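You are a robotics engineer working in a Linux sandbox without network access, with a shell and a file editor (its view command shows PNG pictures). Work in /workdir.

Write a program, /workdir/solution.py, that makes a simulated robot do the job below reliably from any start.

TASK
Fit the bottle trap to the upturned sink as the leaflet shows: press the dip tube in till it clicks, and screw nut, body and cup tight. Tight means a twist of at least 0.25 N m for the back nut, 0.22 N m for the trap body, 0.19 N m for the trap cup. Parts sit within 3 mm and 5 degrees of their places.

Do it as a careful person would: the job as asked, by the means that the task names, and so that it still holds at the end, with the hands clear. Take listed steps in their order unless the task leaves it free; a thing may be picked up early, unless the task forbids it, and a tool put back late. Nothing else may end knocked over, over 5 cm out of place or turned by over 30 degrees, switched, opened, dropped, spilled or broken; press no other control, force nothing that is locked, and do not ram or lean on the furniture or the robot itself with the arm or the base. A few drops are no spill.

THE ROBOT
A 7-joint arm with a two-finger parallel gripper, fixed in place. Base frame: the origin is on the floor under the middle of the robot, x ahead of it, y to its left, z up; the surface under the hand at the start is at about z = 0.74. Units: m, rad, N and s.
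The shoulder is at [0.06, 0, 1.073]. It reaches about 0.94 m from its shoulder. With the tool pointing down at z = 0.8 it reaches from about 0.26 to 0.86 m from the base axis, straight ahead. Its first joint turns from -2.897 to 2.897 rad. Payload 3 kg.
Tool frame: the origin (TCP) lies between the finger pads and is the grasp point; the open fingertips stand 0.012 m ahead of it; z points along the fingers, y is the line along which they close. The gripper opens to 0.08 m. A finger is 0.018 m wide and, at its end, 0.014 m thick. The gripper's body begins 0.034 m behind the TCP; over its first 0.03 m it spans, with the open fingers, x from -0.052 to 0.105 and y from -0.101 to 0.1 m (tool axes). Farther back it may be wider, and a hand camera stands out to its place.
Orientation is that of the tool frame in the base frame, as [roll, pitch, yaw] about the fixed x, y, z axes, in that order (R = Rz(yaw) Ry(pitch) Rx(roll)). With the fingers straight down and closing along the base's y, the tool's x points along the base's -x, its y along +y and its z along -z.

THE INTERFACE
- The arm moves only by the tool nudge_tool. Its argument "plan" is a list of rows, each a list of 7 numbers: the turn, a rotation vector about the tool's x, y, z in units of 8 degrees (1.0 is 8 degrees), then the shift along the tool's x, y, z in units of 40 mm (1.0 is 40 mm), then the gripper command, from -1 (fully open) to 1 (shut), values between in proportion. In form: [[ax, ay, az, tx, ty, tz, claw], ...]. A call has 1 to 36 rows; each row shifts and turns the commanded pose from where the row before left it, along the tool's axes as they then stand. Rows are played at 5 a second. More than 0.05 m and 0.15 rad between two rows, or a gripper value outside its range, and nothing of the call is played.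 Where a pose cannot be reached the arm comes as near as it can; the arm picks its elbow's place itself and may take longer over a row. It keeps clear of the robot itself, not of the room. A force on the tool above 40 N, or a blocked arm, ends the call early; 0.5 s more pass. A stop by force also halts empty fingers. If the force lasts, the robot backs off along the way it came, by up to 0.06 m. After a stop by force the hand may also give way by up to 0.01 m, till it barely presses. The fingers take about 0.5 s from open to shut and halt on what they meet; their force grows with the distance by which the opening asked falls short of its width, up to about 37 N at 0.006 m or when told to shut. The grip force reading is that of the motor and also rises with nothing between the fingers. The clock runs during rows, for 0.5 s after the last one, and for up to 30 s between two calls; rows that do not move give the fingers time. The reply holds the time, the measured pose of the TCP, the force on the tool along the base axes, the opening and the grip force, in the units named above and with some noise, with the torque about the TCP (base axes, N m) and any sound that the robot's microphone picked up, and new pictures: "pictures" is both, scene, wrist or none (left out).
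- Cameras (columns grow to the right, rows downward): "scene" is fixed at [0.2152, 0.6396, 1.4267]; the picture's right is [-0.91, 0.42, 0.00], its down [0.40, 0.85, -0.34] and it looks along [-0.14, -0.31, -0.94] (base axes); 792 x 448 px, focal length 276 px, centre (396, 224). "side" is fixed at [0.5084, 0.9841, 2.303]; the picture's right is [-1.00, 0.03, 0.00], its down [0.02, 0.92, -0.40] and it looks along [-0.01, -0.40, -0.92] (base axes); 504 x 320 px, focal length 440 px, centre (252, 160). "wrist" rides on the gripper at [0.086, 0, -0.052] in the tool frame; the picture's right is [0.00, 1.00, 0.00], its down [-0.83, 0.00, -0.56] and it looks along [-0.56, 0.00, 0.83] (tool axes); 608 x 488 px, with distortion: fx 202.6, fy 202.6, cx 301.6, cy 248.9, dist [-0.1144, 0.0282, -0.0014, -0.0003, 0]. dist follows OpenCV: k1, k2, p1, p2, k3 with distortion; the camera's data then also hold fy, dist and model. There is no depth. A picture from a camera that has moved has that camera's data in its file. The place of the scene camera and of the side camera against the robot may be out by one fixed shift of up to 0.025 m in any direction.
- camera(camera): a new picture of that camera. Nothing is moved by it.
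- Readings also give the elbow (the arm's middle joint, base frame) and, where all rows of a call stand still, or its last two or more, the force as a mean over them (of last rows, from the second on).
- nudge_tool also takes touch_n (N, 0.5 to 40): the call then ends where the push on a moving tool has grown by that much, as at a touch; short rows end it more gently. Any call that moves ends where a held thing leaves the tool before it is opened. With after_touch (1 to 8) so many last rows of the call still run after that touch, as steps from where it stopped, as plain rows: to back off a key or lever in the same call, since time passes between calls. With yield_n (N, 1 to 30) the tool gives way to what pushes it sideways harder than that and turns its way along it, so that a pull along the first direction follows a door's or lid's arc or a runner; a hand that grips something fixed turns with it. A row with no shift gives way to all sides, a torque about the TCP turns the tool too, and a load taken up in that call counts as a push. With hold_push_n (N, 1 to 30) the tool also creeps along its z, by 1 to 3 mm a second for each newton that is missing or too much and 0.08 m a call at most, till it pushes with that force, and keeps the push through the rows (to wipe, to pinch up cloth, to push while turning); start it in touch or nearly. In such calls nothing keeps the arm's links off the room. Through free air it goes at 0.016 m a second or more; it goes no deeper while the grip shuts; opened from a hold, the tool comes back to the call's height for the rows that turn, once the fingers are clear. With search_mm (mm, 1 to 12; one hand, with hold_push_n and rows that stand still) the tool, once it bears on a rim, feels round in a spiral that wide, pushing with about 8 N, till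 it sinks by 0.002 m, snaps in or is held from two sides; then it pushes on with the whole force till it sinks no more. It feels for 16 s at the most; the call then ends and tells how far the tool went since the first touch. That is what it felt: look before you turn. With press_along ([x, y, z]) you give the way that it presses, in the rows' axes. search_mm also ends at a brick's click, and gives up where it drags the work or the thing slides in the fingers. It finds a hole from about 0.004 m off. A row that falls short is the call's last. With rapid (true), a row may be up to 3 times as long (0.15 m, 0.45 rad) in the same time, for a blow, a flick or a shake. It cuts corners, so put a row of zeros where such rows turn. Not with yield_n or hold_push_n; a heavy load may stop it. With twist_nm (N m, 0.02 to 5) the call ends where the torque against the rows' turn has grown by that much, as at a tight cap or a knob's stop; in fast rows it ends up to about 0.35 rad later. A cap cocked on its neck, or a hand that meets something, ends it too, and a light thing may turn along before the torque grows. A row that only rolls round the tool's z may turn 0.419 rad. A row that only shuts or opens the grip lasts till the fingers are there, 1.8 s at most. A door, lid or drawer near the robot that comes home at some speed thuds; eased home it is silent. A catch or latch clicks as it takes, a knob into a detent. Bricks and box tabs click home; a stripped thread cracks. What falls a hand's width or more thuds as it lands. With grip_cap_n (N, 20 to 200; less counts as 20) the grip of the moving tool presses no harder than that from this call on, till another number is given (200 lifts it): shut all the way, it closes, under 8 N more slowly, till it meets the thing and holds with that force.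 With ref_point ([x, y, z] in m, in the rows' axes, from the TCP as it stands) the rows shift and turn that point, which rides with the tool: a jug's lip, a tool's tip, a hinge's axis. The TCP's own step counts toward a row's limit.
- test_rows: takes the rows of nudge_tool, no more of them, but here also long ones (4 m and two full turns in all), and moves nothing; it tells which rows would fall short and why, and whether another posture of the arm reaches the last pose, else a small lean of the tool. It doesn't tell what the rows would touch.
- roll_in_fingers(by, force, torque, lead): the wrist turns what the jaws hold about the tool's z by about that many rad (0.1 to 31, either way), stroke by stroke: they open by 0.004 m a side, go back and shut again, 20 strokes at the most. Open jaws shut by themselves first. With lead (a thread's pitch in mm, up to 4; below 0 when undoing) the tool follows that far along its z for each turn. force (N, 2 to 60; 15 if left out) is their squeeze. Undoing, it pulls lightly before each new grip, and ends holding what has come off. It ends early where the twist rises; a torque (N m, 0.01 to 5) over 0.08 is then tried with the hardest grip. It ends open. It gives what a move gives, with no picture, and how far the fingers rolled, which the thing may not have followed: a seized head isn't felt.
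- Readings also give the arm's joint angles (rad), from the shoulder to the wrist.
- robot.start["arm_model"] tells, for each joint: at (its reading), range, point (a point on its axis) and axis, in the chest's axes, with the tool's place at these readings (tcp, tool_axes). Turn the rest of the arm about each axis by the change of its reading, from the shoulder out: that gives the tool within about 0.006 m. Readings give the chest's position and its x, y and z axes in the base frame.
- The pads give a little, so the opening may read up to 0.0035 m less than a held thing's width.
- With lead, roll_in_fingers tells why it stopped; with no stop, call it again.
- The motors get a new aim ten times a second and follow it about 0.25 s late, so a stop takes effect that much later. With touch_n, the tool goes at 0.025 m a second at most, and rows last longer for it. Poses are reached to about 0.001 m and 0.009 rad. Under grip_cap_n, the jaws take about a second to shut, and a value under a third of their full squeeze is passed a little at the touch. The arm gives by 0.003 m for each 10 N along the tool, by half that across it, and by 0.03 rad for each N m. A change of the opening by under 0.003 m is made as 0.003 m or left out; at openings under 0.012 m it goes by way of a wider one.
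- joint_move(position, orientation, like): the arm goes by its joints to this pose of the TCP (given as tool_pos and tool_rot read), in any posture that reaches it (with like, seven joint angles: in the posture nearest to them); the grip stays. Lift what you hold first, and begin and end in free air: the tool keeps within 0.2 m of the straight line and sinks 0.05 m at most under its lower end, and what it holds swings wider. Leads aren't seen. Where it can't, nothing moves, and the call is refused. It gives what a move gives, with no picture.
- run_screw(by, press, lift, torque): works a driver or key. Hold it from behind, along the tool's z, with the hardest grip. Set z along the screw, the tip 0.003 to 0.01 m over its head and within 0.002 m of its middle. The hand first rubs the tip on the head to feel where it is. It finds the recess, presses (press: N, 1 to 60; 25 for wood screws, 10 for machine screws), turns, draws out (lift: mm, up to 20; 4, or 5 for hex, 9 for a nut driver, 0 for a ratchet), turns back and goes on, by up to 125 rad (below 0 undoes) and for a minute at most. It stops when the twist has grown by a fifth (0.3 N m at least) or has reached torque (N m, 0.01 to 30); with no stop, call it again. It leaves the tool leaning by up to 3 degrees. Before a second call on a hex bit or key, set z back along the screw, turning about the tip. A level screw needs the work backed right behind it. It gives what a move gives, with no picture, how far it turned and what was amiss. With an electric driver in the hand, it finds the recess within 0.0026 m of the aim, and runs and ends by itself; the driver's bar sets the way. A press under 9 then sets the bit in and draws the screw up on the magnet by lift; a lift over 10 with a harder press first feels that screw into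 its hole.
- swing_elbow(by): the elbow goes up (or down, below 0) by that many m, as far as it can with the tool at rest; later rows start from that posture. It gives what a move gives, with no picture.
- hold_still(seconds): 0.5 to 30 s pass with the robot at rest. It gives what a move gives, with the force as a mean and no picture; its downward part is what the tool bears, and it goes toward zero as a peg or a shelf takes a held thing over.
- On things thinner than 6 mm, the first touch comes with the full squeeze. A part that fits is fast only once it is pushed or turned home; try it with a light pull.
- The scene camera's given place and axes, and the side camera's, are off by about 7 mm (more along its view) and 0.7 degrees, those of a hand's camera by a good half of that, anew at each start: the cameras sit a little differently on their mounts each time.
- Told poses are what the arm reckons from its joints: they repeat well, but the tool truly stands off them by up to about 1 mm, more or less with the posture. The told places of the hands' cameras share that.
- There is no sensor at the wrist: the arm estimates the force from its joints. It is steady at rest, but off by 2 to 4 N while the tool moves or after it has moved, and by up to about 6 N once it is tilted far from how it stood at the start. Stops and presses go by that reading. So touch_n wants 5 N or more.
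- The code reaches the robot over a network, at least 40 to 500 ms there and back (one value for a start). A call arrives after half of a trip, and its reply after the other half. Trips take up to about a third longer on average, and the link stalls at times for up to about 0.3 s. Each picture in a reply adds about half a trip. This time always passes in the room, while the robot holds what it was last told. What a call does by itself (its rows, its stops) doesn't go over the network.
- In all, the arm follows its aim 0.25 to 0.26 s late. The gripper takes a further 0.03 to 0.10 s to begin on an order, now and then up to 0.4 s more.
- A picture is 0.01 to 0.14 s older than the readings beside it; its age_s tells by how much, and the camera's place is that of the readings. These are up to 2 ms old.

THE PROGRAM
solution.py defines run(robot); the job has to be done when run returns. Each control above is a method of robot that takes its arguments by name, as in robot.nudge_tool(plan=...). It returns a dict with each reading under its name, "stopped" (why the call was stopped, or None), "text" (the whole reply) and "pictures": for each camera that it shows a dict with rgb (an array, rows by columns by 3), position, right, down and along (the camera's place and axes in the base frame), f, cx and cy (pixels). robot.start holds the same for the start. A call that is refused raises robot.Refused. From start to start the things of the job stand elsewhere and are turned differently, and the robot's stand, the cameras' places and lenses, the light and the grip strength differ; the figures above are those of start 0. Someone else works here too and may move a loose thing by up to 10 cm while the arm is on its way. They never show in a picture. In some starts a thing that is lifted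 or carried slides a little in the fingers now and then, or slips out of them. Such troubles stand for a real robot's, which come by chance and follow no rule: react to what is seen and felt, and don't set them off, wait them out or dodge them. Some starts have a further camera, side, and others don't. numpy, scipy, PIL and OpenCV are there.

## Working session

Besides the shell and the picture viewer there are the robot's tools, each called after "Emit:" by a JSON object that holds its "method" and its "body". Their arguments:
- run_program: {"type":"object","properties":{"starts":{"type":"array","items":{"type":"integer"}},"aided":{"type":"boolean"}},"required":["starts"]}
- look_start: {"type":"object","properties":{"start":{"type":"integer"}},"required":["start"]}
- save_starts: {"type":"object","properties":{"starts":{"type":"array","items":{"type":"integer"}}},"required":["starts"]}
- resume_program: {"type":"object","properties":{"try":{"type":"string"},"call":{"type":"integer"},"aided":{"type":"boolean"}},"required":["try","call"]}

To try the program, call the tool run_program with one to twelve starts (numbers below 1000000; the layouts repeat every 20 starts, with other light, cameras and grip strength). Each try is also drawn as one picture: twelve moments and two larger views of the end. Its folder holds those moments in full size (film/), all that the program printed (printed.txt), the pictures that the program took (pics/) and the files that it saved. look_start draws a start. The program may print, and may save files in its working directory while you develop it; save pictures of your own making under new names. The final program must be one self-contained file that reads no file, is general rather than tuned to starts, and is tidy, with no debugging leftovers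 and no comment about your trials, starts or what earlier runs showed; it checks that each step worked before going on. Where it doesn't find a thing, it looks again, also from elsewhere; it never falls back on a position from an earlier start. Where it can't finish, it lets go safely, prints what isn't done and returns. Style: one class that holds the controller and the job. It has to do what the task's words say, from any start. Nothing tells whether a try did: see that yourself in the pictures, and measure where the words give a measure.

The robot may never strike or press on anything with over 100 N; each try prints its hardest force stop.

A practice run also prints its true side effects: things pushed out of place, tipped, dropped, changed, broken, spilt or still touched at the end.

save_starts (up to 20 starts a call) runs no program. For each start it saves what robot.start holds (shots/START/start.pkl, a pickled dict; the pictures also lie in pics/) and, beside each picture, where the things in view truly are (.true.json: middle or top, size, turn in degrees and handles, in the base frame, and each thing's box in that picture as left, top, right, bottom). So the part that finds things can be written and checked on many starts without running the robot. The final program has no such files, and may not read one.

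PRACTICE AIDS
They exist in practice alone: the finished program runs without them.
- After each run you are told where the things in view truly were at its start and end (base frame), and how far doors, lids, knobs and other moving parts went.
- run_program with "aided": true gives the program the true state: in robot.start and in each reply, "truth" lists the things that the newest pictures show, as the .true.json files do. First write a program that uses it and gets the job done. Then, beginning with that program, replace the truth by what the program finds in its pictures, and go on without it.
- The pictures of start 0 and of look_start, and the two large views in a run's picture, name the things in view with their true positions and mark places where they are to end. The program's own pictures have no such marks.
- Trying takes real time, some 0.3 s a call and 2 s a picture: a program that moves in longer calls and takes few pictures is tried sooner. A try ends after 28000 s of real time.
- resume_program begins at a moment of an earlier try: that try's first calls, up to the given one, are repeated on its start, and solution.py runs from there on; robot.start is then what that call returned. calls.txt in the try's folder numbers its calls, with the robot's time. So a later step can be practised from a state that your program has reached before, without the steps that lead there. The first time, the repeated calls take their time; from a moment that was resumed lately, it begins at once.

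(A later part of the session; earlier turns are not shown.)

```bash
cd /workdir; ls runs | tail; ls runs/034_start2 | grep -v '^[vm][0-9]' | head -80; cat dev/harness.py dev/off.py dev/ov.py dev/mk.sh dev/x.sh
```

```text
028_start37
028_start38
028_start39
029_start13
030_start13
031_start13
032_start13
033_start13
034_start13
034_start2
calls.txt
film
film.png
log.txt
o001_loose_seal.jpg
o002_loose_seal.jpg
o003_load_seal.jpg
o004_load_seal.jpg
o005_load_seal.jpg
o006_stack_seal.jpg
o007_stack_seal.jpg
o008_loose_washer.jpg
o009_loose_washer.jpg
o010_load_washer.jpg
o011_load_washer.jpg
o012_load_washer.jpg
o013_stack_washer.jpg
o014_stack_washer.jpg
o015_stack_washer.jpg
o016_stack_washer.jpg
o017_stack_washer.jpg
o018_stack_washer.jpg
o019_stack_washer.jpg
o020_stack_washer.jpg
o021_stack_washer.jpg
o022_stack_washer.jpg
o023_stack_washer.jpg
o024_stack_washer.jpg
o025_stack_washer.jpg
o026_stack_washer.jpg
o027_stack_washer.jpg
o028_stack_washer.jpg
o029_stack_washer.jpg
o030_stack_washer.jpg
o031_stack_washer.jpg
o032_stack_washer.jpg
o033_stack_washer.jpg
o034_stack_washer.jpg
o035_stack_washer.jpg
o036_stack_washer.jpg
o037_stack_washer.jpg
o038_stack_washer.jpg
o039_stack_washer.jpg
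o040_stack_washer.jpg
o041_stack_washer.jpg
o042_stack_washer.jpg
o043_stack_washer.jpg
o044_stack_washer.jpg
o045_stack_washer.jpg
o046_stack_washer.jpg
o047_stack_washer.jpg
o048_stack_washer.jpg
pics
printed.txt
s_seal_28.pkl
s_washer_54.pkl
solution.py


# ---------------------------------------------------------------- development harness
import pickle, time, traceback, os, sys
np.set_printoptions(precision=1, suppress=True, linewidth=220)
RESUME = None
STOP_AFTER = None
NAMES={'sink':'upturned steel sink','seal':'rubber seal','washer':'plastic washer','nut':'back nut','gasket':'stepped gasket','body':'trap body','tube':'dip tube','cup':'trap cup','leaflet':'leaflet'}
LOG = open('log.txt', 'w', buffering=1)
class Done(BaseException): pass
class Spy(TrapFitter):
    ncall = 0; depth = 0; truth = {}; nimg = 0; last_views = (); npic = 0
    def log(self, *a): print(f'[{self.ncall} {self.reading["clock"]:.0f}s]', '  ' * self.depth, *a, file=LOG)
    def call(self, control, aim, **k):
        try:
            return super().call(control, aim, **k)
        except self.robot.Refused as e:
            self.log('REFUSED', control, e); raise
        finally:
            self.ncall += 1; r = self.reading
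            if r.get('truth') and k.get('pictures'): self.truth = {t['name']: t for t in r['truth']}
            opts = {a: b for a, b in k.items() if a not in ('plan', 'position', 'orientation', 'like')}
            extra = [l for l in r['text'].split('\n') if l.split(':')[0] not in ('clock','tool_pos','tool_rot','wrist_force','ft_torque','opening','grip_force','joint angles','elbow','chest position','chest axes','mean force','stops so far',"joints allow a turn about the tool's z of")]
            self.log('.', control[:5], len(k.get('plan', '')), opts or '', 'p', np.array(r['tool_pos']) * 1000, 'e', (self.tool - self.aim)[:3, 3] * 1000, 'F', np.array(r['wrist_force']), 'tz %.2f' % r['ft_torque'][2], 'op %.1f' % (r['opening'] * 1000), 'j7 %.2f' % r['joint angles'][6], ' | '.join(extra)[:260] if not k.get('pictures') else (r['stopped'] or ''), r.get('heard') or '')
    def develop(self, picture):
        v = super().develop(picture); v.rgb = picture['rgb']; self.npic += 1; v.n = self.npic; self.last_views = (list(self.last_views) + [v])[-3:]
        pickle.dump(dict(call=self.ncall, pic={k: x for k, x in picture.items() if k != 'rgb'}, reading={k: x for k, x in self.reading.items() if k != 'pictures'},
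                         state={k: x for k, x in vars(self).items() if k in ('things', 'load', 'held', 'mount', 'told_mount', 'stacked', 'done')}), open(f'm{v.n:03d}.pkl', 'wb'))
        cv2.imwrite(f'v{v.n:03d}.jpg', v.rgb[::-1, ::-1, ::-1], [cv2.IMWRITE_JPEG_QUALITY, 85])
        return v
    def err(self, name):
        t = self.truth.get(NAMES[name])
        if name not in self.things: return 'unknown'
        s = f'{name} at {self.centre(name) * 1000} tilt {tilt_of(self.things[name]) / DEG:.1f}'
        return s + (f' err {(self.centre(name) - t["centre"]) * 1000} true tilt {t.get("tilt")}' if t else '')
    def draw(self, tag, name, views, shape=None):
        ims = []
        if name not in self.things: return
        for v in views:
            T = self.things[name]; c = np.round(self.project(v, self.centre(name))); half, scale = 110, 2
            im = cv2.getRectSubPix(v.rgb[:, :, ::-1].copy(), (2 * half + 1, 2 * half + 1), (float(c[0]), float(c[1])))
            im = (255 * (cv2.resize(im, None, fx=scale, fy=scale, interpolation=cv2.INTER_CUBIC) / 255.) ** 0.75).astype('uint8')
            for n, sh, col in ((name, shape or name, (0, 255, 0)), ('sink', 'sink', (255, 0, 255))):
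                p, t, o, _ = self.contour(v, sh, self.things[n], self.others(n, 'leaflet', *BOARDS))
                for q in (self.project(v, p) - c + half + 0.5) * scale - 0.5: cv2.circle(im, (int(q[0] * 16), int(q[1] * 16)), 12, col, -1, cv2.LINE_AA, 4)
            im = im[::-1, ::-1].copy(); cv2.putText(im, f'{self.ncall} {tag} {name} v{v.n}', (4, 16), 0, 0.55, (0, 255, 255), 1); ims.append(im)
        for im in ims:
            self.nimg += 1; cv2.imwrite(f'o{self.nimg:03d}_{tag}_{name}.jpg', im, [cv2.IMWRITE_JPEG_QUALITY, 90])
    def save(self, tag):
        keep = {k: v for k, v in vars(self).items() if k not in ('robot', 'shapes', 'reading', 'last_views')}
        pickle.dump(keep, open(f's_{tag}_{self.ncall}.pkl', 'wb'))
def brief(x):
    if isinstance(x, np.ndarray): return str(x[:3, 3] * 1000) if x.shape == (4, 4) else str(x * 1000) if x.shape == (3,) else 'arr'
    if isinstance(x, SimpleNamespace): return f'plan(cost {x.cost:.1f} slant {np.arccos(np.clip(-x.grasp[2,2],-1,1))/DEG:.0f} h {x.grasp[2,3]*1000:.0f} op {x.opening*1000:.0f} skew {x.skew/DEG:.0f})' if hasattr(x, 'cost') else 'view'
    if isinstance(x, (list, tuple)): return '[' + ','.join(brief(y) for y in x[:4]) + ']'
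    return f'{x:.3f}' if isinstance(x, float) else str(x)
def spy(method, after=None, quiet=False):
    inner = getattr(TrapFitter, method)
    def outer(self, *a, **k):
        if method == 'install': self.save(a[0])
        if not quiet: self.log('>', method, *map(brief, a))
        self.depth += 1; t0 = time.time(); r = None
        try:
            r = inner(self, *a, **k); return r
        except Exception as e:
            r = 'RAISED ' + repr(e)
            if not isinstance(e, (RuntimeError, self.robot.Refused)): self.log(traceback.format_exc())
            raise
        finally:
            self.depth -= 1
            try: note = after(self, *a) if after else ''
            except Exception as e: note = repr(e)
            self.log('<', method, *(map(brief, a[:1]) if quiet else ()), '=', brief(r), note or '', '(%.0fs)' % (time.time() - t0))
            if method == 'install' and a[0] == STOP_AFTER: raise Done
    setattr(Spy, method, outer)
def a_survey(f):
    return '\n   '.join([''] + [f.err(n) for n in ('sink',) + PARTS] + [f'mount {(f.mount - f.told_mount)[:3, 3] * 1000}'])
def a_loose(f, name, *a): f.draw('loose', name, f.last_views[-2:]); return f.err(name)
def a_stack(f, name): f.draw('stack', name, f.last_views[-2:]); return f.err(name) + ' ' + f.err('sink')
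def a_load(f, view):
    n = f.held; f.draw('load', n, [view], f'held {n}' if f'held {n}' in f.shapes else n)
    return f'{f.err(n)} load {f.load[:3, 3] * 1000} axis {f.load[:3, 2] * 100}'
for m in ('install', 'fetch', 'locate', 'locate_sink', 'pick', 'put_down', 'hover', 'set_on', 'comb', 'press', 'screw', 'regrip', 'tighten', 'let_go', 'measure_chamfer', 'resists_pull', 'inspect', 'stand_over'):
    if hasattr(TrapFitter, m): spy(m)
spy('survey', a_survey); spy('confirm_loose', a_loose); spy('seen_on_stack', a_stack); spy('check_load', a_load, True)
spy('track_sink', lambda f, v: f.err('sink'), True)
for m in ('plan_grasp', 'lower', 'chamfer', 'match', 'plan_rest'): spy(m, None, True)
def restore(robot, path):
    f = Spy.__new__(Spy); vars(f).update(pickle.load(open(path, 'rb'))); f.robot, f.reading, f.shapes = robot, robot.start, build_shapes()
    f.depth = 0; f.aim = f.tool
    return f
def run(robot):
    t0 = time.time()
    if RESUME:
        f = restore(robot, RESUME); f.survey = lambda: None; inner = f.install
        f.install = lambda name: None if name in f.done else inner(name)
    else:
        f = Spy(robot)
    try: f.run()
    except Done: pass
    print('calls', f.ncall, 'pics', f.npic, 'clock', f.reading['clock'], 'real %.0f' % (time.time() - t0))
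import sys,glob,pickle,time; sys.path.insert(0,'/workdir/dev')
from ds import load,truths,grid
exec(''.join(open(f).read() for f in sorted(glob.glob('/workdir/src/[1-8]*.py'))))
np.set_printoptions(precision=2,suppress=True,linewidth=200)
NAMES={'sink':'upturned steel sink','seal':'rubber seal','washer':'plastic washer','nut':'back nut','gasket':'stepped gasket','body':'trap body','tube':'dip tube','cup':'trap cup','leaflet':'leaflet'}
_sh=build_shapes(); build_shapes=lambda:_sh
def camera_pose(p): return pose(p['position'],axes(p['along'],np.array(p['right'])))
def setup(s):
    d=load(s); st=pickle.load(open(f'/workdir/shots/{s%20}/start.pkl','rb'))
    f=TrapFitter(SimpleNamespace(start=st))
    Ms=[np.linalg.inv(pose(x['p'],x['R']))@camera_pose(x['pic']) for x in d]
    f.told_mount=pose(np.median([m[:3,3] for m in Ms],0),turn(np.median([turn_of(m[:3,:3]) for m in Ms],0))); f.mount=f.told_mount.copy()
    V={}
    for x in d:
        v=f.develop(x['pic']); v.tool=pose(x['p'],x['R']); v.rgb=x['pic']['rgb']; v.truth={t['name']:t for t in x['truth']}; V.setdefault(x['tag'],[]).append(v)
    return f,V,d
def overlay(f,v,name,T,half=60,scale=3,hiders=(),gamma=0.75,draw=True):
    c=f.project(v,place(T,f.shapes[name].centre)); c=np.round(c)
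    im=cv2.getRectSubPix(v.rgb[:,:,::-1].copy(),(2*half+1,2*half+1),(float(c[0]),float(c[1])))
    im=(255*(cv2.resize(im,None,fx=scale,fy=scale,interpolation=cv2.INTER_CUBIC)/255.)**gamma).astype('uint8')
    p,t,o,_=f.contour(v,name,T,hiders)
    for q,oo in zip((f.project(v,p)-c+half+0.5)*scale-0.5,o):
        if draw: cv2.circle(im,(int(q[0]*16),int(q[1]*16)),14,(0,255,0) if oo else (0,255,255),-1,cv2.LINE_AA,4)
    return im[::-1,::-1].copy()
def replay(run,n):
    """The controller's state and view at picture n of a run."""
    d=glob.glob(f'/workdir/runs/{run:03d}_*')[0] if isinstance(run,int) else '/workdir/runs/'+run
    m=pickle.load(open(f'{d}/m{n:03d}.pkl','rb')); s=int(d.split('start')[-1])
    f=TrapFitter(SimpleNamespace(start=pickle.load(open(f'/workdir/shots/{s%20}/start.pkl','rb'))))
    vars(f).update(m['state']); f.reading=m['reading']; f.opening=f.reading['opening']
    rgb=cv2.imread(f'{d}/v{n:03d}.jpg')[::-1,::-1,::-1].copy()
    p=glob.glob(f'{d}/pics/{m["call"]:03d}_wrist.png')
    if p:
        exact=cv2.imread(p[0])[:,:,::-1].copy()
        if np.abs(exact.astype(int)-rgb).mean()<5: rgb=exact
    v=f.develop({**m['pic'],'rgb':rgb}); v.rgb=rgb; v.n=n; v.call=m['call']
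    v.truth={t['name']:t for t in m['reading'].get('truth',[])}
    return f,v
def full(f,v,items,scale=2,gamma=0.75):
    im=(255*(cv2.resize(v.rgb[:,:,::-1].copy(),None,fx=scale,fy=scale,interpolation=cv2.INTER_CUBIC)/255.)**gamma).astype('uint8')
    for name,T,col in items:
        p,t,o,_=f.contour(v,name,T,f.others(name,'leaflet',*BOARDS))
        for q in (f.project(v,p)+0.5)*scale-0.5: cv2.circle(im,(int(q[0]*16),int(q[1]*16)),14,col,-1,cv2.LINE_AA,4)
    return im[::-1,::-1].copy()
def crop(f,v,point,items,half=70,scale=5,gamma=0.75):
    c=np.round(f.project(v,point))
    im=cv2.getRectSubPix(v.rgb[:,:,::-1].copy(),(2*half+1,2*half+1),(float(c[0]),float(c[1])))
    im=(255*(cv2.resize(im,None,fx=scale,fy=scale,interpolation=cv2.INTER_CUBIC)/255.)**gamma).astype('uint8')
    for name,T,col in items:
        p,t,o,_=f.contour(v,name,T,f.others(name,'leaflet',*BOARDS))
        for q in (f.project(v,p)-c+half+0.5)*scale-0.5: cv2.circle(im,(int(q[0]*16),int(q[1]*16)),20,col,-1,cv2.LINE_AA,4)
    return im[::-1,::-1].copy()
import sys,glob,cv2,numpy as np
d=sorted(glob.glob(f'/workdir/runs/{sys.argv[1]}*'))[-1]; pat=sys.argv[2] if len(sys.argv)>2 else 'o*'
fs=sorted(sum((glob.glob(f'{d}/{p}.jpg') for p in pat.split(',')),[])); a=int(sys.argv[3]) if len(sys.argv)>3 else 0; n=int(sys.argv[4]) if len(sys.argv)>4 else 20
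print(d,len(fs)); ims=[cv2.imread(f) for f in fs[a:][:n]]; cols=5 if len(ims)>12 else 4 if len(ims)>6 else 3
w=1600//cols if len(ims)>6 else 442; ims=[cv2.resize(i,(w,w*i.shape[0]//i.shape[1]),interpolation=cv2.INTER_AREA) for i in ims]
ims+=[0*ims[0]]*(-len(ims)%cols); cv2.imwrite('/workdir/dev/a.png',np.vstack([np.hstack(ims[i:i+cols]) for i in range(0,len(ims),cols)]))
# mk.sh [resume-state|-] [stop-after]
cd /workdir; cat src/*.py dev/harness.py > solution.py
[ -n "$1" ] && [ "$1" != - ] && sed -i "s#^RESUME = None#RESUME = '$(realpath $1)'#" solution.py
[ -n "$2" ] && sed -i "s#^STOP_AFTER = None#STOP_AFTER = '$2'#" solution.py
python -c "import solution" && rm -f log.txt
# x.sh experiment.py : solution = src + harness + experiment
cd /workdir; cat src/*.py dev/harness.py $1 > solution.py; python -c "import solution" && rm -f log.txt
```

```bash
cd /workdir; grep -v '\] *\. ' runs/034_start2/log.txt | sed -n 1,90p | cut -c1-260; python dev/ov.py 034_start2 'o*stack*' 0 6
```

```text
[0 0s]  > survey
[24 46s]    < match body = [0.611,[552.3 300.1 789.8]]  (2s)
[24 46s]    < match cup = [0.714,[729.8 204.8 751.1]]  (0s)
[24 46s]    < match tube = [0.714,[524.6 280.5 763.2]]  (0s)
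[28 56s]    < match gasket = [0.932,[205.  706.5 752.2]]  (1s)
[28 56s]    < match nut = [0.804,[245.2 612.3 752.2]]  (1s)
[28 56s]    < match washer = [0.942,[ 80.3 713.2 759.9]]  (0s)
[28 56s]    < match seal = [0.902,[149.4 628.  759.8]]  (0s)
[28 56s]  < survey = None 
   sink at [371.6 441.9 807. ] tilt 0.0 err [ 0.6 -0.1 -0. ] true tilt 0
   seal at [149.4 628.1 762.3] tilt 2.5 err [0.4 0.1 0.3] true tilt 0
   washer at [ 80.3 713.2 761.6] tilt 0.5 err [ 0.3  0.2 -0.4] true tilt 0
   nut at [245.  612.2 759.2] tilt 2.0 err [0.  1.2 0.2] true tilt 0
   gasket at [205.  706.5 757.7] tilt 0.2 err [-0.   0.5  0.7] true tilt 0
   body at [517.4 331.  772.2] tilt 106.6 err [0.4 0.  0.2] true tilt 107
   tube at [542.7 234.9 763.7] tilt 89.4 err [ 0.7 -0.1 -0.3] true tilt 90
   cup at [728.3 204.6 777.6] tilt 3.2 err [ 0.3  0.6 -0.4] true tilt 0
   mount [ 0.9 -1.8 -3.6] (51s)
[28 56s]  > install seal
[28 56s]    > fetch seal
[28 56s]      > locate seal
[28 56s]        > confirm_loose seal [149.4 628.1 762.3]
[32 64s]          < match seal = [0.879,[149.4 627.9 759.6]]  (0s)
[32 64s]        < confirm_loose = True seal at [149.4 627.9 762.8] tilt 0.8 err [ 0.4 -0.1  0.8] true tilt 0 (6s)
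[32 64s]      < locate = None  (6s)
[32 64s]      < plan_grasp seal = plan(cost 0.1 slant 0 h 10 op 24 skew 0)  (0s)
[32 64s]      > pick seal plan(cost 0.1 slant 0 h 10 op 24 skew 0)
[40 76s]        < check_load view = None seal at [149.2 627.9 802.8] tilt 0.6 err [ 0.2  0.9 -0.2] true tilt 0 load [ -0.5 -24.5   9.8] axis [   0.2    0.  -100. ] (0s)
[40 76s]      < pick = None  (10s)
[40 76s]    < fetch = None  (17s)
[40 76s]    > set_on seal
[40 76s]      > hover seal
[43 81s]        < check_load view = None seal at [371.9 441.7 906.4] tilt 0.1 err [-0.1  0.7  0.4] true tilt 1 load [ -0.4 -24.4   9.8] axis [   0.2    0.  -100. ] (0s)
[43 81s]        < track_sink [view] = True sink at [371.8 442.2 807. ] tilt 0.0 err [ 0.8  0.2 -0. ] true tilt 0 (0s)
[45 83s]        < check_load view = None seal at [371.7 441.8 885.5] tilt 0.1 err [ 0.7  0.8 -0.5] true tilt 1 load [ -0.5 -24.4   9.8] axis [   0.2    0.  -100. ] (0s)
[45 83s]        < track_sink [view] = True sink at [371.4 442.5 807. ] tilt 0.0 err [ 0.4  0.5 -0. ] true tilt 0 (0s)
[45 83s]      < hover = arr  (10s)
[47 87s]      < lower 133.500 = 136.422  (2s)
[50 90s]    < set_on = None  (17s)
[50 90s]    > inspect seal
[50 90s]      > seen_on_stack seal
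[54 97s]        < track_sink [view,view] = True sink at [371.5 442.  807. ] tilt 0.0 err [ 0.5 -0.  -0. ] true tilt 0 (0s)
[54 97s]      < seen_on_stack = True seal at [371.6 442.5 830.8] tilt 0.6 err [ 0.6 -0.5  0.8] true tilt 0 sink at [371.5 442.  807. ] tilt 0.0 err [ 0.5 -0.  -0. ] true tilt 0 (6s)
[54 97s]    < inspect = True  (6s)
[54 97s]  < install = None  (39s)
[54 97s]  > install washer
[54 97s]    > fetch washer
[54 97s]      > locate washer
[54 97s]        > confirm_loose washer [ 80.1 713.3 762.1]
[58 105s]          < match washer = [0.957,[ 80.1 713.3 759.7]]  (0s)
[58 105s]        < confirm_loose = True washer at [ 80.2 713.3 762.1] tilt 0.8 err [0.2 0.3 0.1] true tilt 0 (6s)
[58 105s]      < locate = None  (6s)
[58 105s]      < plan_grasp washer = plan(cost 0.4 slant 0 h 8 op 72 skew 0)  (1s)
[58 105s]      > pick washer plan(cost 0.4 slant 0 h 8 op 72 skew 0)
[66 117s]        < check_load view = None washer at [ 80.2 713.2 802.7] tilt 0.5 err [ 0.2  0.2 -0.3] true tilt 0 load [0.1 0.  8.5] axis [   0.2    0.  -100. ] (0s)
[66 117s]      < pick = None  (10s)
[66 117s]    < fetch = None  (16s)
[66 117s]    > set_on washer
[66 117s]      > hover washer
[69 123s]        < check_load view = None washer at [371.3 441.5 905.7] tilt 0.3 err [ 0.3  0.5 -0.3] true tilt 1 load [0.3 0.  8.5] axis [   0.4    0.  -100. ] (0s)
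[69 123s]        < track_sink [view] = True sink at [371.6 442.2 807. ] tilt 0.0 err [ 0.6  0.2 -0. ] true tilt 0 (0s)
[71 126s]        < check_load view = None washer at [372.  441.8 884.3] tilt 0.2 err [-0.  -0.2  0.3] true tilt 0 load [0.2 0.  8.5] axis [   0.3    0.  -100. ] (0s)
[71 126s]        < track_sink [view] = True sink at [371.5 442.1 807. ] tilt 0.0 err [ 0.5  0.1 -0. ] true tilt 0 (0s)
[71 126s]      < hover = arr  (12s)
[74 136s]      < lower 98.000 = 96.993  (11s)
[77 140s]    < set_on = None  (27s)
[77 140s]    > inspect washer
[77 140s]      > seen_on_stack washer
[82 148s]        < track_sink [view,view] = True sink at [371.6 442.4 807. ] tilt 0.0 err [ 0.6  0.4 -0. ] true tilt 0 (0s)
[82 148s]      < seen_on_stack = True washer at [372.2 442.  836.5] tilt 8.6 err [0.2 0.  1.5] true tilt 0 sink at [371.6 442.4 807. ] tilt 0.0 err [ 0.6  0.4 -0. ] true tilt 0 (6s)
[82 148s]    < inspect = False  (6s)
[82 148s]    > comb washer
[82 148s]      > stand_over 152 0.047 -0.652
[86 153s]        < track_sink [view] = True sink at [371.6 441.9 807. ] tilt 0.0 err [ 0.6 -0.1 -0. ] true tilt 0 (0s)
[87 154s]      < stand_over = None  (4s)
[89 164s]    < comb = True  (9s)
[89 164s]    > inspect washer
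[89 164s]      > seen_on_stack washer
[94 171s]        < track_sink [view,view] = True sink at [371.8 442.  807. ] tilt 0.0 err [ 0.8 -0.  -0. ] true tilt 0 (0s)
[94 171s]      < seen_on_stack = True washer at [372.1 441.8 836.7] tilt 8.3 err [ 0.1 -0.2  1.7] true tilt 0 sink at [371.8 442.  807. ] tilt 0.0 err [ 0.8 -0.  -0. ] true tilt 0 (7s)
[94 171s]    < inspect = False  (7s)
[94 171s]    > inspect washer
[94 171s]      > seen_on_stack washer
[98 178s]        < track_sink [view,view] = True sink at [371.7 442.  807. ] tilt 0.0 err [ 0.7 -0.  -0. ] true tilt 0 (0s)
[98 178s]      < seen_on_stack = True washer at [372.  441.8 836.6] tilt 7.7 err [ 0.  -0.2  1.6] true tilt 0 sink at [371.7 442.  807. ] tilt 0.0 err [ 0.7 -0.  -0. ] true tilt 0 (6s)
[98 178s]    < inspect = False  (6s)
[98 178s]    > comb washer
[98 178s]      > stand_over 152 0.047 -0.495
[102 184s]        < track_sink [view] = True sink at [371.6 442.  807. ] tilt 0.0 err [ 0.6  0.  -0. ] true tilt 0 (0s)
[103 184s]      < stand_over = None  (4s)
/workdir/runs/034_start2 38
```

View /workdir/dev/a.png

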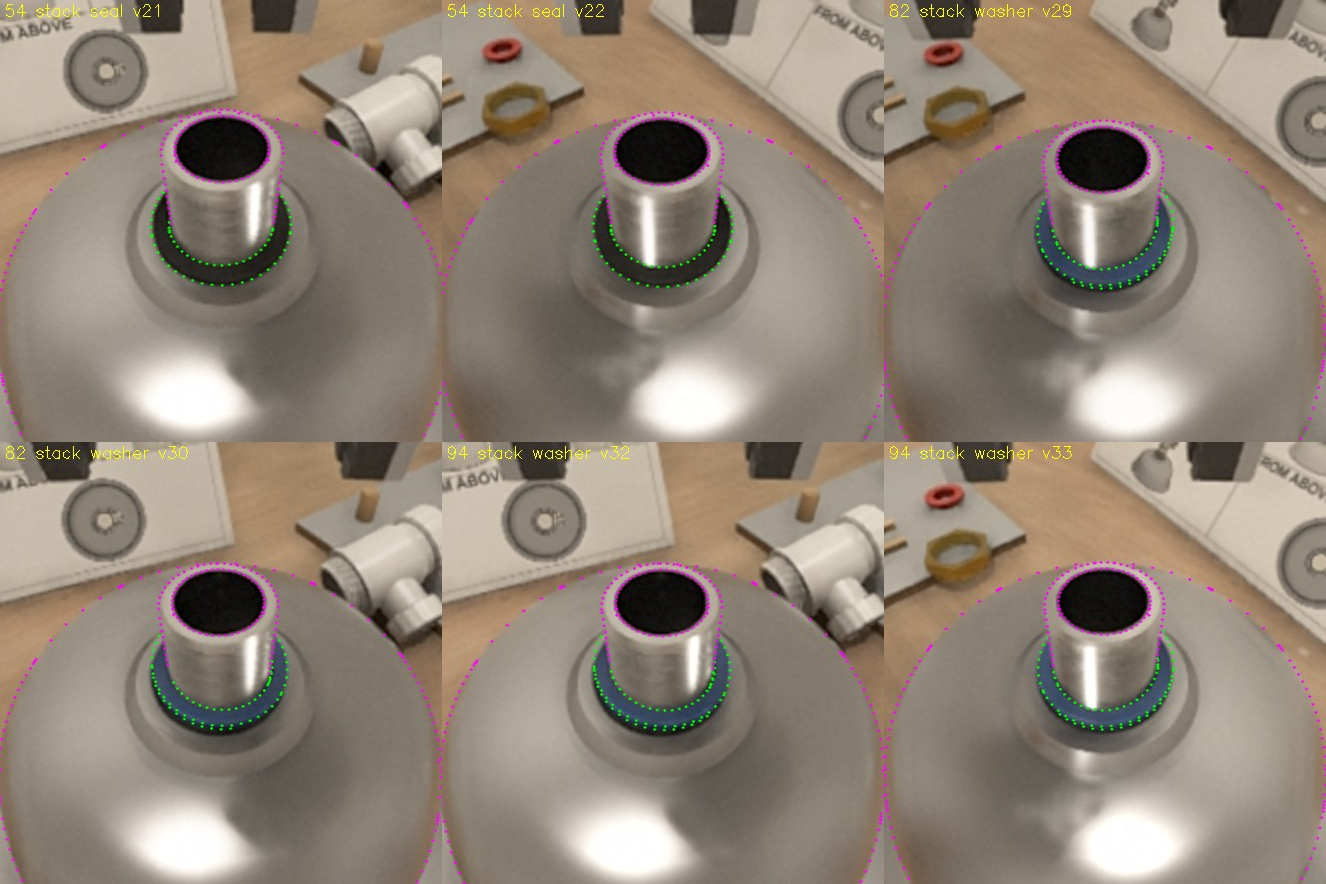

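```bash
cd /workdir; grep -n 'install gasket' runs/034_start13/log.txt; awk '/> install gasket/{p=1} p' runs/034_start13/log.txt | head -120 | cut -c1-230; python dev/ov.py 034_start13 'o*gasket*' 0 12
```

```text
264:[148 298s]  > install gasket
[148 298s]  > install gasket
[148 298s]    > fetch gasket
[148 298s]      > locate gasket
[148 298s]        > confirm_loose gasket [155.9 464.5 758. ]
[149 304s]          . joint 0  p [147.6 462.2 892.6] e [-0.8  0.1 -0.2] F [-1.   0.4  1.7] tz 0.01 op 68.5 j7 0.99  
[150 305s]          . nudge 1 {'pictures': 'wrist'} p [147.9 462.1 892.7] e [-0.5  0.  -0.1] F [-0.1  0.6  1.2] tz 0.03 op 68.5 j7 0.98  
[151 308s]          . joint 0  p [157.1 457.1 892.5] e [ 0.1  0.3 -0.3] F [-0.4  0.7  0.8] tz -0.17 op 68.5 j7 -0.69  
[152 309s]          . nudge 1 {'pictures': 'wrist'} p [157.1 456.9 892.7] e [ 0.1  0.1 -0.1] F [-0.7  1.2  1.2] tz -0.16 op 68.5 j7 -0.68  
[152 309s]          < match gasket = [0.957,[155.8 464.6 751.6]]  (1s)
[152 309s]        < confirm_loose = True gasket at [155.7 464.4 758. ] tilt 2.0 err [0.7 0.4 1. ] true tilt 0 (9s)
[152 309s]      < locate = None  (9s)
[152 309s]      < plan_grasp gasket = plan(cost 0.6 slant 0 h 16 op 56 skew 0)  (1s)
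[152 309s]      > pick gasket plan(cost 0.6 slant 0 h 16 op 56 skew 0)
[153 311s]        . nudge 1  p [157.1 456.9 892.7] e [ 0.1  0.1 -0.1] F [-0.7  1.1  1.2] tz -0.18 op 55.4 j7 -0.68  
[154 313s]        . joint 0  p [155.1 463.  804.2] e [-0.2  0.1 -0.3] F [0.3 0.4 1.1] tz -0.06 op 55.4 j7 0.13  
[155 314s]        . nudge 1 {'pictures': 'wrist'} p [154.8 463.  804.3] e [-0.5  0.1 -0.2] F [0.  0.7 0.7] tz -0.08 op 55.4 j7 0.13  
[156 317s]        . nudge 11 {'touch_n': 8} p [154.9 463.  772.8] e [-0.3 -0.1  0.3] F [1.  0.9 0.5] tz 0.08 op 55.4 j7 0.14  
[157 318s]        . nudge 5 {'touch_n': 8} p [154.9 463.  768.7] e [-0.4 -0.3  0.2] F [0.2 0.  1.4] tz 0.18 op 55.4 j7 0.14  
[158 319s]        . nudge 1  p [154.9 463.  769.1] e [-0.4 -0.3  0.6] F [-0.1  0.3  1.9] tz 0.15 op 30.1 j7 0.14  
[159 321s]        . nudge 6  p [155.6 462.6 808.6] e [ 0.3 -0.7  0.1] F [-0.3  0.3  1.6] tz -0.20 op 30.1 j7 0.13  
[160 322s]        . nudge 1 {'pictures': 'wrist'} p [155.5 462.7 808.6] e [ 0.2 -0.6  0.1] F [-0.3  0.3  1.7] tz -0.20 op 29.4 j7 0.13  
[160 322s]        < check_load view = RAISED RuntimeError('the gasket is not in the hand') gasket at [159.9 477.4 790.7] tilt 34.5 err [ 3.9 14.4 33.7] true tilt 0 load [-17.7   0.   23.1] axis [ 53.9   0.3 -84.2] (0s)
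[160 322s]      < pick = RAISED RuntimeError('the gasket is not in the hand')  (11s)
[160 322s]    < fetch = RAISED RuntimeError('the gasket is not in the hand')  (21s)
[160 322s]    > let_go
[160 322s]      > put_down
[160 322s]        < plan_rest = [146.1 479.8 781. ]  (0s)
[161 323s]        . nudge 2  p [155.1 462.  838.7] e [-0.4 -0.7  0.1] F [-0.8  0.   0.9] tz -0.16 op 29.4 j7 0.13  
[162 325s]        . joint 0  p [146.3 479.9 839.1] e [0.2 0.1 0.5] F [1.2 0.3 1.2] tz -0.12 op 29.4 j7 -0.70  
[163 326s]        . nudge 2  p [146.2 479.9 810.6] e [ 0.1  0.1 -0.4] F [1.7 0.7 1.2] tz 0.06 op 29.4 j7 -0.65  
[164 327s]        . nudge 1 {'pictures': 'wrist'} p [146.2 479.7 810.9] e [ 0.1 -0.1 -0.1] F [1.6 0.7 1.2] tz 0.05 op 29.4 j7 -0.65  
[164 327s]        < check_load view = RAISED RuntimeError('the gasket is not in the hand') gasket at [166.2 473.7 793.4] tilt 29.6 err [10.2 10.7 36.4] true tilt 0 load [ 7.8  0.  31.5] axis [  5.4   0.5 -99.9] (0s)
[164 327s]      < put_down = RAISED RuntimeError('the gasket is not in the hand')  (4s)
[165 328s]      . nudge 1  p [146.2 479.7 810.9] e [ 0.1 -0.1 -0.1] F [1.6 0.7 1.2] tz 0.05 op 43.5 j7 -0.65  
[166 330s]      . nudge 6  p [146.  479.5 851.2] e [-0.1 -0.3  0.2] F [ 0.4 -0.2  0.6] tz -0.16 op 43.5 j7 -0.71  
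[166 330s]    < let_go = None  (5s)
[166 330s]    > fetch gasket
[166 330s]      > locate gasket
[166 330s]        > confirm_loose gasket [166.2 473.7 793.4]
[167 332s]          . joint 0  p [167.6 465.6 928.1] e [ 0.4 -0.3 -0.1] F [0.1 0.5 1.6] tz -0.14 op 43.5 j7 -0.70  
[168 332s]          . nudge 1 {'pictures': 'wrist'} p [167.3 465.8 928. ] e [ 0.1 -0.1 -0.2] F [0.2 0.6 1.8] tz -0.15 op 43.5 j7 -0.69  
[169 335s]          . joint 0  p [158.8 471.8 928.1] e [ 0.1  0.5 -0.1] F [-0.3 -0.6  0. ] tz -0.05 op 43.5 j7 0.96  
[170 336s]          . nudge 1 {'pictures': 'wrist'} p [158.8 471.7 928.1] e [ 0.1  0.4 -0.1] F [-0.3 -0.5 -0.1] tz -0.06 op 43.5 j7 0.95  
[170 336s]          < match gasket = [0.963,[156.7 464.3 751.6]]  (1s)
[171 339s]          . joint 0  p [154.  456.6 892.2] e [ 0.1 -0.   0.3] F [-0.1  0.6  1.2] tz 0.10 op 43.5 j7 -0.08  
[172 340s]          . nudge 1 {'pictures': 'wrist'} p [153.9 456.6 892.2] e [-0.  -0.   0.3] F [-0.2  0.5  1.2] tz 0.09 op 43.5 j7 -0.08  
[172 340s]        < confirm_loose = True gasket at [156.4 463.8 757.9] tilt 1.7 err [0.4 0.8 0.9] true tilt 0 (8s)
[172 340s]      < locate = None  (8s)
[172 340s]      < plan_grasp gasket = plan(cost 0.7 slant 0 h 16 op 56 skew 0)  (1s)
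[172 340s]      > pick gasket plan(cost 0.7 slant 0 h 16 op 56 skew 0)
[173 342s]        . nudge 1  p [153.9 456.6 892.2] e [-0.  -0.   0.3] F [-0.1  0.6  1.1] tz 0.09 op 55.4 j7 -0.08  
[174 343s]        . joint 0  p [156.3 462.1 803.9] e [-0.3 -0.4 -0.5] F [-0.3  0.1  1.1] tz -0.08 op 55.4 j7 -0.25  
[175 344s]        . nudge 1 {'pictures': 'wrist'} p [156.8 462.5 804.2] e [ 0.2  0.  -0.2] F [-0.3  0.3  1.2] tz -0.06 op 55.4 j7 -0.25  
[176 347s]        . nudge 11 {'touch_n': 8} p [155.9 463.3 772.6] e [-0.3  0.3  0.2] F [-0.2  0.2  0.9] tz 0.06 op 55.4 j7 -0.23  
[177 348s]        . nudge 4 {'touch_n': 8} p [156.  463.3 768.9] e [-0.2  0.2  0.5] F [-0.3  0.4  0.6] tz 0.01 op 55.4 j7 -0.23  
[178 349s]        . nudge 1  p [156.4 463.5 769.9] e [0.2 0.4 1.5] F [-0.4  0.2  3.3] tz -0.03 op 31.0 j7 -0.23  
[179 351s]        . nudge 6  p [156.5 463.3 808.8] e [0.3 0.2 0.4] F [0.2 0.7 0.2] tz -0.19 op 30.1 j7 -0.24  
[180 351s]        . nudge 1 {'pictures': 'wrist'} p [156.4 463.5 808.7] e [0.2 0.4 0.3] F [0.1 0.8 0.2] tz -0.17 op 30.1 j7 -0.24  
[180 351s]        < check_load view = None gasket at [156.2 466.8 794.8] tilt 0.5 err [-0.8  3.8 -2.2] true tilt 0 load [-2.8 -0.  19.5] axis [  -2.5   -0.7 -100. ] (0s)
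[180 351s]      < pick = None  (9s)
[180 351s]    < fetch = None  (18s)
[180 351s]    > set_on gasket
[180 351s]      > hover gasket
[181 353s]        . nudge 3  p [156.4 463.9 869.2] e [0.  0.4 0.5] F [-0.4  0.3  0.3] tz -0.13 op 30.1 j7 -0.28  
[182 355s]        . joint 0  p [439.1 223.9 923.5] e [ 0.2 -0.9  0. ] F [ 0.6  0.1 -0.3] tz -0.05 op 30.1 j7 -0.15  
[183 356s]        . nudge 1 {'pictures': 'wrist'} p [439.  224.5 923.6] e [ 0.1 -0.3  0.1] F [ 0.9  0.2 -0.4] tz -0.06 op 30.1 j7 -0.15  
[183 356s]        < check_load view = None gasket at [441.6 226.4 909.6] tilt 0.3 err [ 2.6  1.4 -1.4] true tilt 0 load [-2.7 -0.  19.5] axis [  -2.2   -0.7 -100. ] (0s)
[183 356s]        < track_sink [view] = True sink at [441.4 226.7 807. ] tilt 0.0 err [ 0.4 -0.3 -0. ] true tilt 0 (0s)
[184 357s]        . nudge 3  p [438.5 224.9 902.8] e [-0.4  0.1  0.3] F [-0.8  0.3 -0.1] tz 0.00 op 30.1 j7 -0.15  
[185 358s]        . nudge 1 {'pictures': 'wrist'} p [438.5 224.8 902.9] e [-0.4 -0.   0.4] F [-0.8  0.4 -0.1] tz 0.03 op 30.1 j7 -0.15  
[185 358s]        < check_load view = None gasket at [441.1 226.7 888.9] tilt 0.3 err [ 2.1  1.7 -2.1] true tilt 0 load [-2.8 -0.  19.5] axis [  -2.1   -0.7 -100. ] (0s)
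[185 358s]        < track_sink [view] = True sink at [441.5 227.  807. ] tilt 0.0 err [ 0.5 -0.  -0. ] true tilt 0 (0s)
[185 358s]      < hover = arr  (9s)
[186 360s]      . nudge 3  p [438.5 224.7 896.6] e [-0.4 -0.4  0.1] F [-0.1  0.9  1. ] tz 0.08 op 30.1 j7 -0.15  
[187 362s]        . nudge 6 {'touch_n': 6} p [438.8 225.2 891. ] e [-0.1  0.1 -0.4] F [-0.7  0.1  0.5] tz 0.02 op 30.1 j7 -0.14  
[187 362s]      < lower 132.000 = 131.510  (2s)
[188 362s]      . nudge 1  p [438.8 225.2 890.9] e [-0.1  0.1 -1.2] F [-0.7  0.2  0.5] tz 0.04 op 30.1 j7 -0.14  
[189 363s]      . nudge 1  p [438.8 225.2 891.4] e [-0.1  0.1 -0.7] F [-0.5  0.   1. ] tz -0.03 op 48.0 j7 -0.14  
[190 365s]      . nudge 5  p [437.8 224.6 927.5] e [-0.4 -0.2 -0.5] F [-0.5  0.4  0.2] tz -0.14 op 48.0 j7 -0.14  
[190 365s]    < set_on = None  (16s)
[190 365s]    > inspect gasket
[190 365s]      > seen_on_stack gasket
[191 366s]        . joint 0  p [438.1 224.3 986.8] e [-0.3  0.  -0.1] F [0.  0.  0.4] tz -0.10 op 48.0 j7 -0.83  
[192 367s]        . nudge 1 {'pictures': 'wrist'} p [438.3 224.5 986.9] e [-0.1  0.2 -0. ] F [0.  0.  0.5] tz -0.10 op 48.0 j7 -0.82  
[193 370s]        . joint 0  p [438.3 230.1 986.3] e [-0.1  0.5 -0.6] F [-0.2  0.8  0.6] tz -0.12 op 48.0 j7 0.96  
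[194 371s]        . nudge 1 {'pictures': 'wrist'} p [438.3 230.2 986.3] e [-0.1  0.6 -0.6] F [0.1 1.2 0.2] tz -0.11 op 48.0 j7 0.97  
[194 371s]        < track_sink [view,view] = True sink at [442.  226.9 807. ] tilt 0.0 err [ 1.  -0.1 -0. ] true tilt 0 (0s)
[194 371s]      < seen_on_stack = True gasket at [440.9 226.  875.3] tilt 8.1 err [ 0.9 -0.   0.3] true tilt 8 sink at [442.  226.9 807. ] tilt 0.0 err [ 1.  -0.1 -0. ] true tilt 0 (5s)
[194 371s]    < inspect = False  (5s)
[194 371s]    > fetch gasket
[194 371s]      > seen_on_stack gasket
[195 373s]        . joint 0  p [438.3 230.2 986.3] e [-0.5  0.6 -0.6] F [0.1 1.2 0.2] tz -0.10 op 48.0 j7 0.97  
[196 374s]        . nudge 1 {'pictures': 'wrist'} p [438.2 230.2 986.3] e [-0.6  0.6 -0.6] F [0.1 1.2 0.3] tz -0.10 op 48.0 j7 0.97  
[197 377s]        . joint 0  p [438.1 224.4 986.6] e [-0.7  0.2 -0.3] F [-0.9  0.   1.6] tz -0.11 op 48.0 j7 -0.82  
[198 378s]        . nudge 1 {'pictures': 'wrist'} p [438.2 224.3 986.6] e [-0.6  0.1 -0.3] F [-1.   0.   1.5] tz -0.11 op 48.0 j7 -0.82  
[198 378s]        < track_sink [view,view] = True sink at [441.8 226.8 807. ] tilt 0.0 err [ 0.8 -0.2 -0. ] true tilt 0 (0s)
[198 378s]      < seen_on_stack = True gasket at [440.7 225.8 875.2] tilt 8.1 err [ 0.7 -0.2  0.2] true tilt 8 sink at [441.8 226.8 807. ] tilt 0.0 err [ 0.8 -0.2 -0. ] true tilt 0 (5s)
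[198 378s]      < plan_grasp gasket = plan(cost 1.6 slant 10 h 17 op 56 skew 0)  (1s)
[198 378s]      > pick gasket plan(cost 1.6 slant 10 h 17 op 56 skew 0)
[199 380s]        . nudge 1  p [438.2 224.3 986.6] e [-0.6  0.1 -0.3] F [-0.9  0.1  1.5] tz -0.12 op 56.0 j7 -0.82  
[200 382s]        . joint 0  p [440.9 226.6 923.1] e [0.  0.1 0.2] F [-0.6  0.6  1.1] tz 0.00 op 56.0 j7 -0.05  
[201 383s]        . nudge 1 {'pictures': 'wrist'} p [440.9 226.5 923.1] e [0.  0.  0.2] F [-0.6  0.6  0.9] tz -0.01 op 56.0 j7 -0.05  
[202 386s]        . nudge 11 {'touch_n': 8} p [441.8 226.8 891.2] e [-0.1 -0.1  0.3] F [-0.6 -0.3  1.2] tz 0.07 op 56.0 j7 -0.04  
[203 388s]        . nudge 4 {'touch_n': 8} p [441.6 227.  886.7] e [-0.5  0.1 -0.2] F [0.3 0.1 0.8] tz 0.07 op 56.0 j7 -0.04  
[204 388s]        . nudge 1  p [441.5 227.2 887.1] e [-0.6  0.3  0.2] F [-0.4  1.1  1.7] tz 0.04 op 30.4 j7 -0.04  
[205 390s]        . nudge 4  p [441.9 226.5 911.3] e [-0.2 -0.4  0.1] F [0.2 0.3 0.8] tz -0.15 op 30.1 j7 -0.05  
[206 390s]        . nudge 1 {'pictures': 'wrist'} p [442.  226.6 911.2] e [-0.1 -0.3 -0. ] F [0.2 0.3 0.9] tz -0.13 op 30.1 j7 -0.05  
[206 390s]        < check_load view = None gasket at [423.6 213.9 894.1] tilt 15.3 err [-16.4 -12.1  17.1] true tilt 7 load [24.5 -0.1 21.7] axis [-29.5  -1.9 -95.5] (0s)
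[206 390s]      < pick = None  (10s)
[206 390s]    < fetch = None  (17s)
[206 390s]    > set_on gasket
[206 390s]      > hover gasket
[207 392s]        . nudge 1  p [441.7 226.3 942. ] e [-0.3 -0.3  0.8] F [ 0.1  0.3 -0.1] tz -0.20 op 30.1 j7 -0.06  
[208 393s]        . joint 0  p [454.8 238.3 941.5] e [0.  0.4 0.3] F [0.3 1.4 1.3] tz -0.13 op 30.1 j7 -0.23  
[209 394s]        . nudge 1  p [455.  238.1 931.9] e [ 0.2  0.2 -0. ] F [ 0.5 -0.6  0.1] tz 0.06 op 30.1 j7 -0.24  
[210 394s]        . nudge 1 {'pictures': 'wrist'} p [455.  238.1 931.9] e [ 0.2  0.2 -0. ] F [ 0.4 -0.6  0.1] tz 0.06 op 30.1 j7 -0.24  
[210 394s]        < check_load view = RAISED RuntimeError('the gasket is not in the hand') gasket at [438.4 224.1 906.3] tilt 30.0 err [-1.6 -1.9 29.3] true tilt 7 load [32.2 -0.6 21.9] axis [-72.4   8.2 -68.5] (0s)
[210 394s]      < hover = RAISED RuntimeError('the gasket is not in the hand')  (3s)
[210 394s]    < set_on = RAISED RuntimeError('the gasket is not in the hand')  (3s)
[210 394s]    > let_go
/workdir/runs/034_start13 32
```

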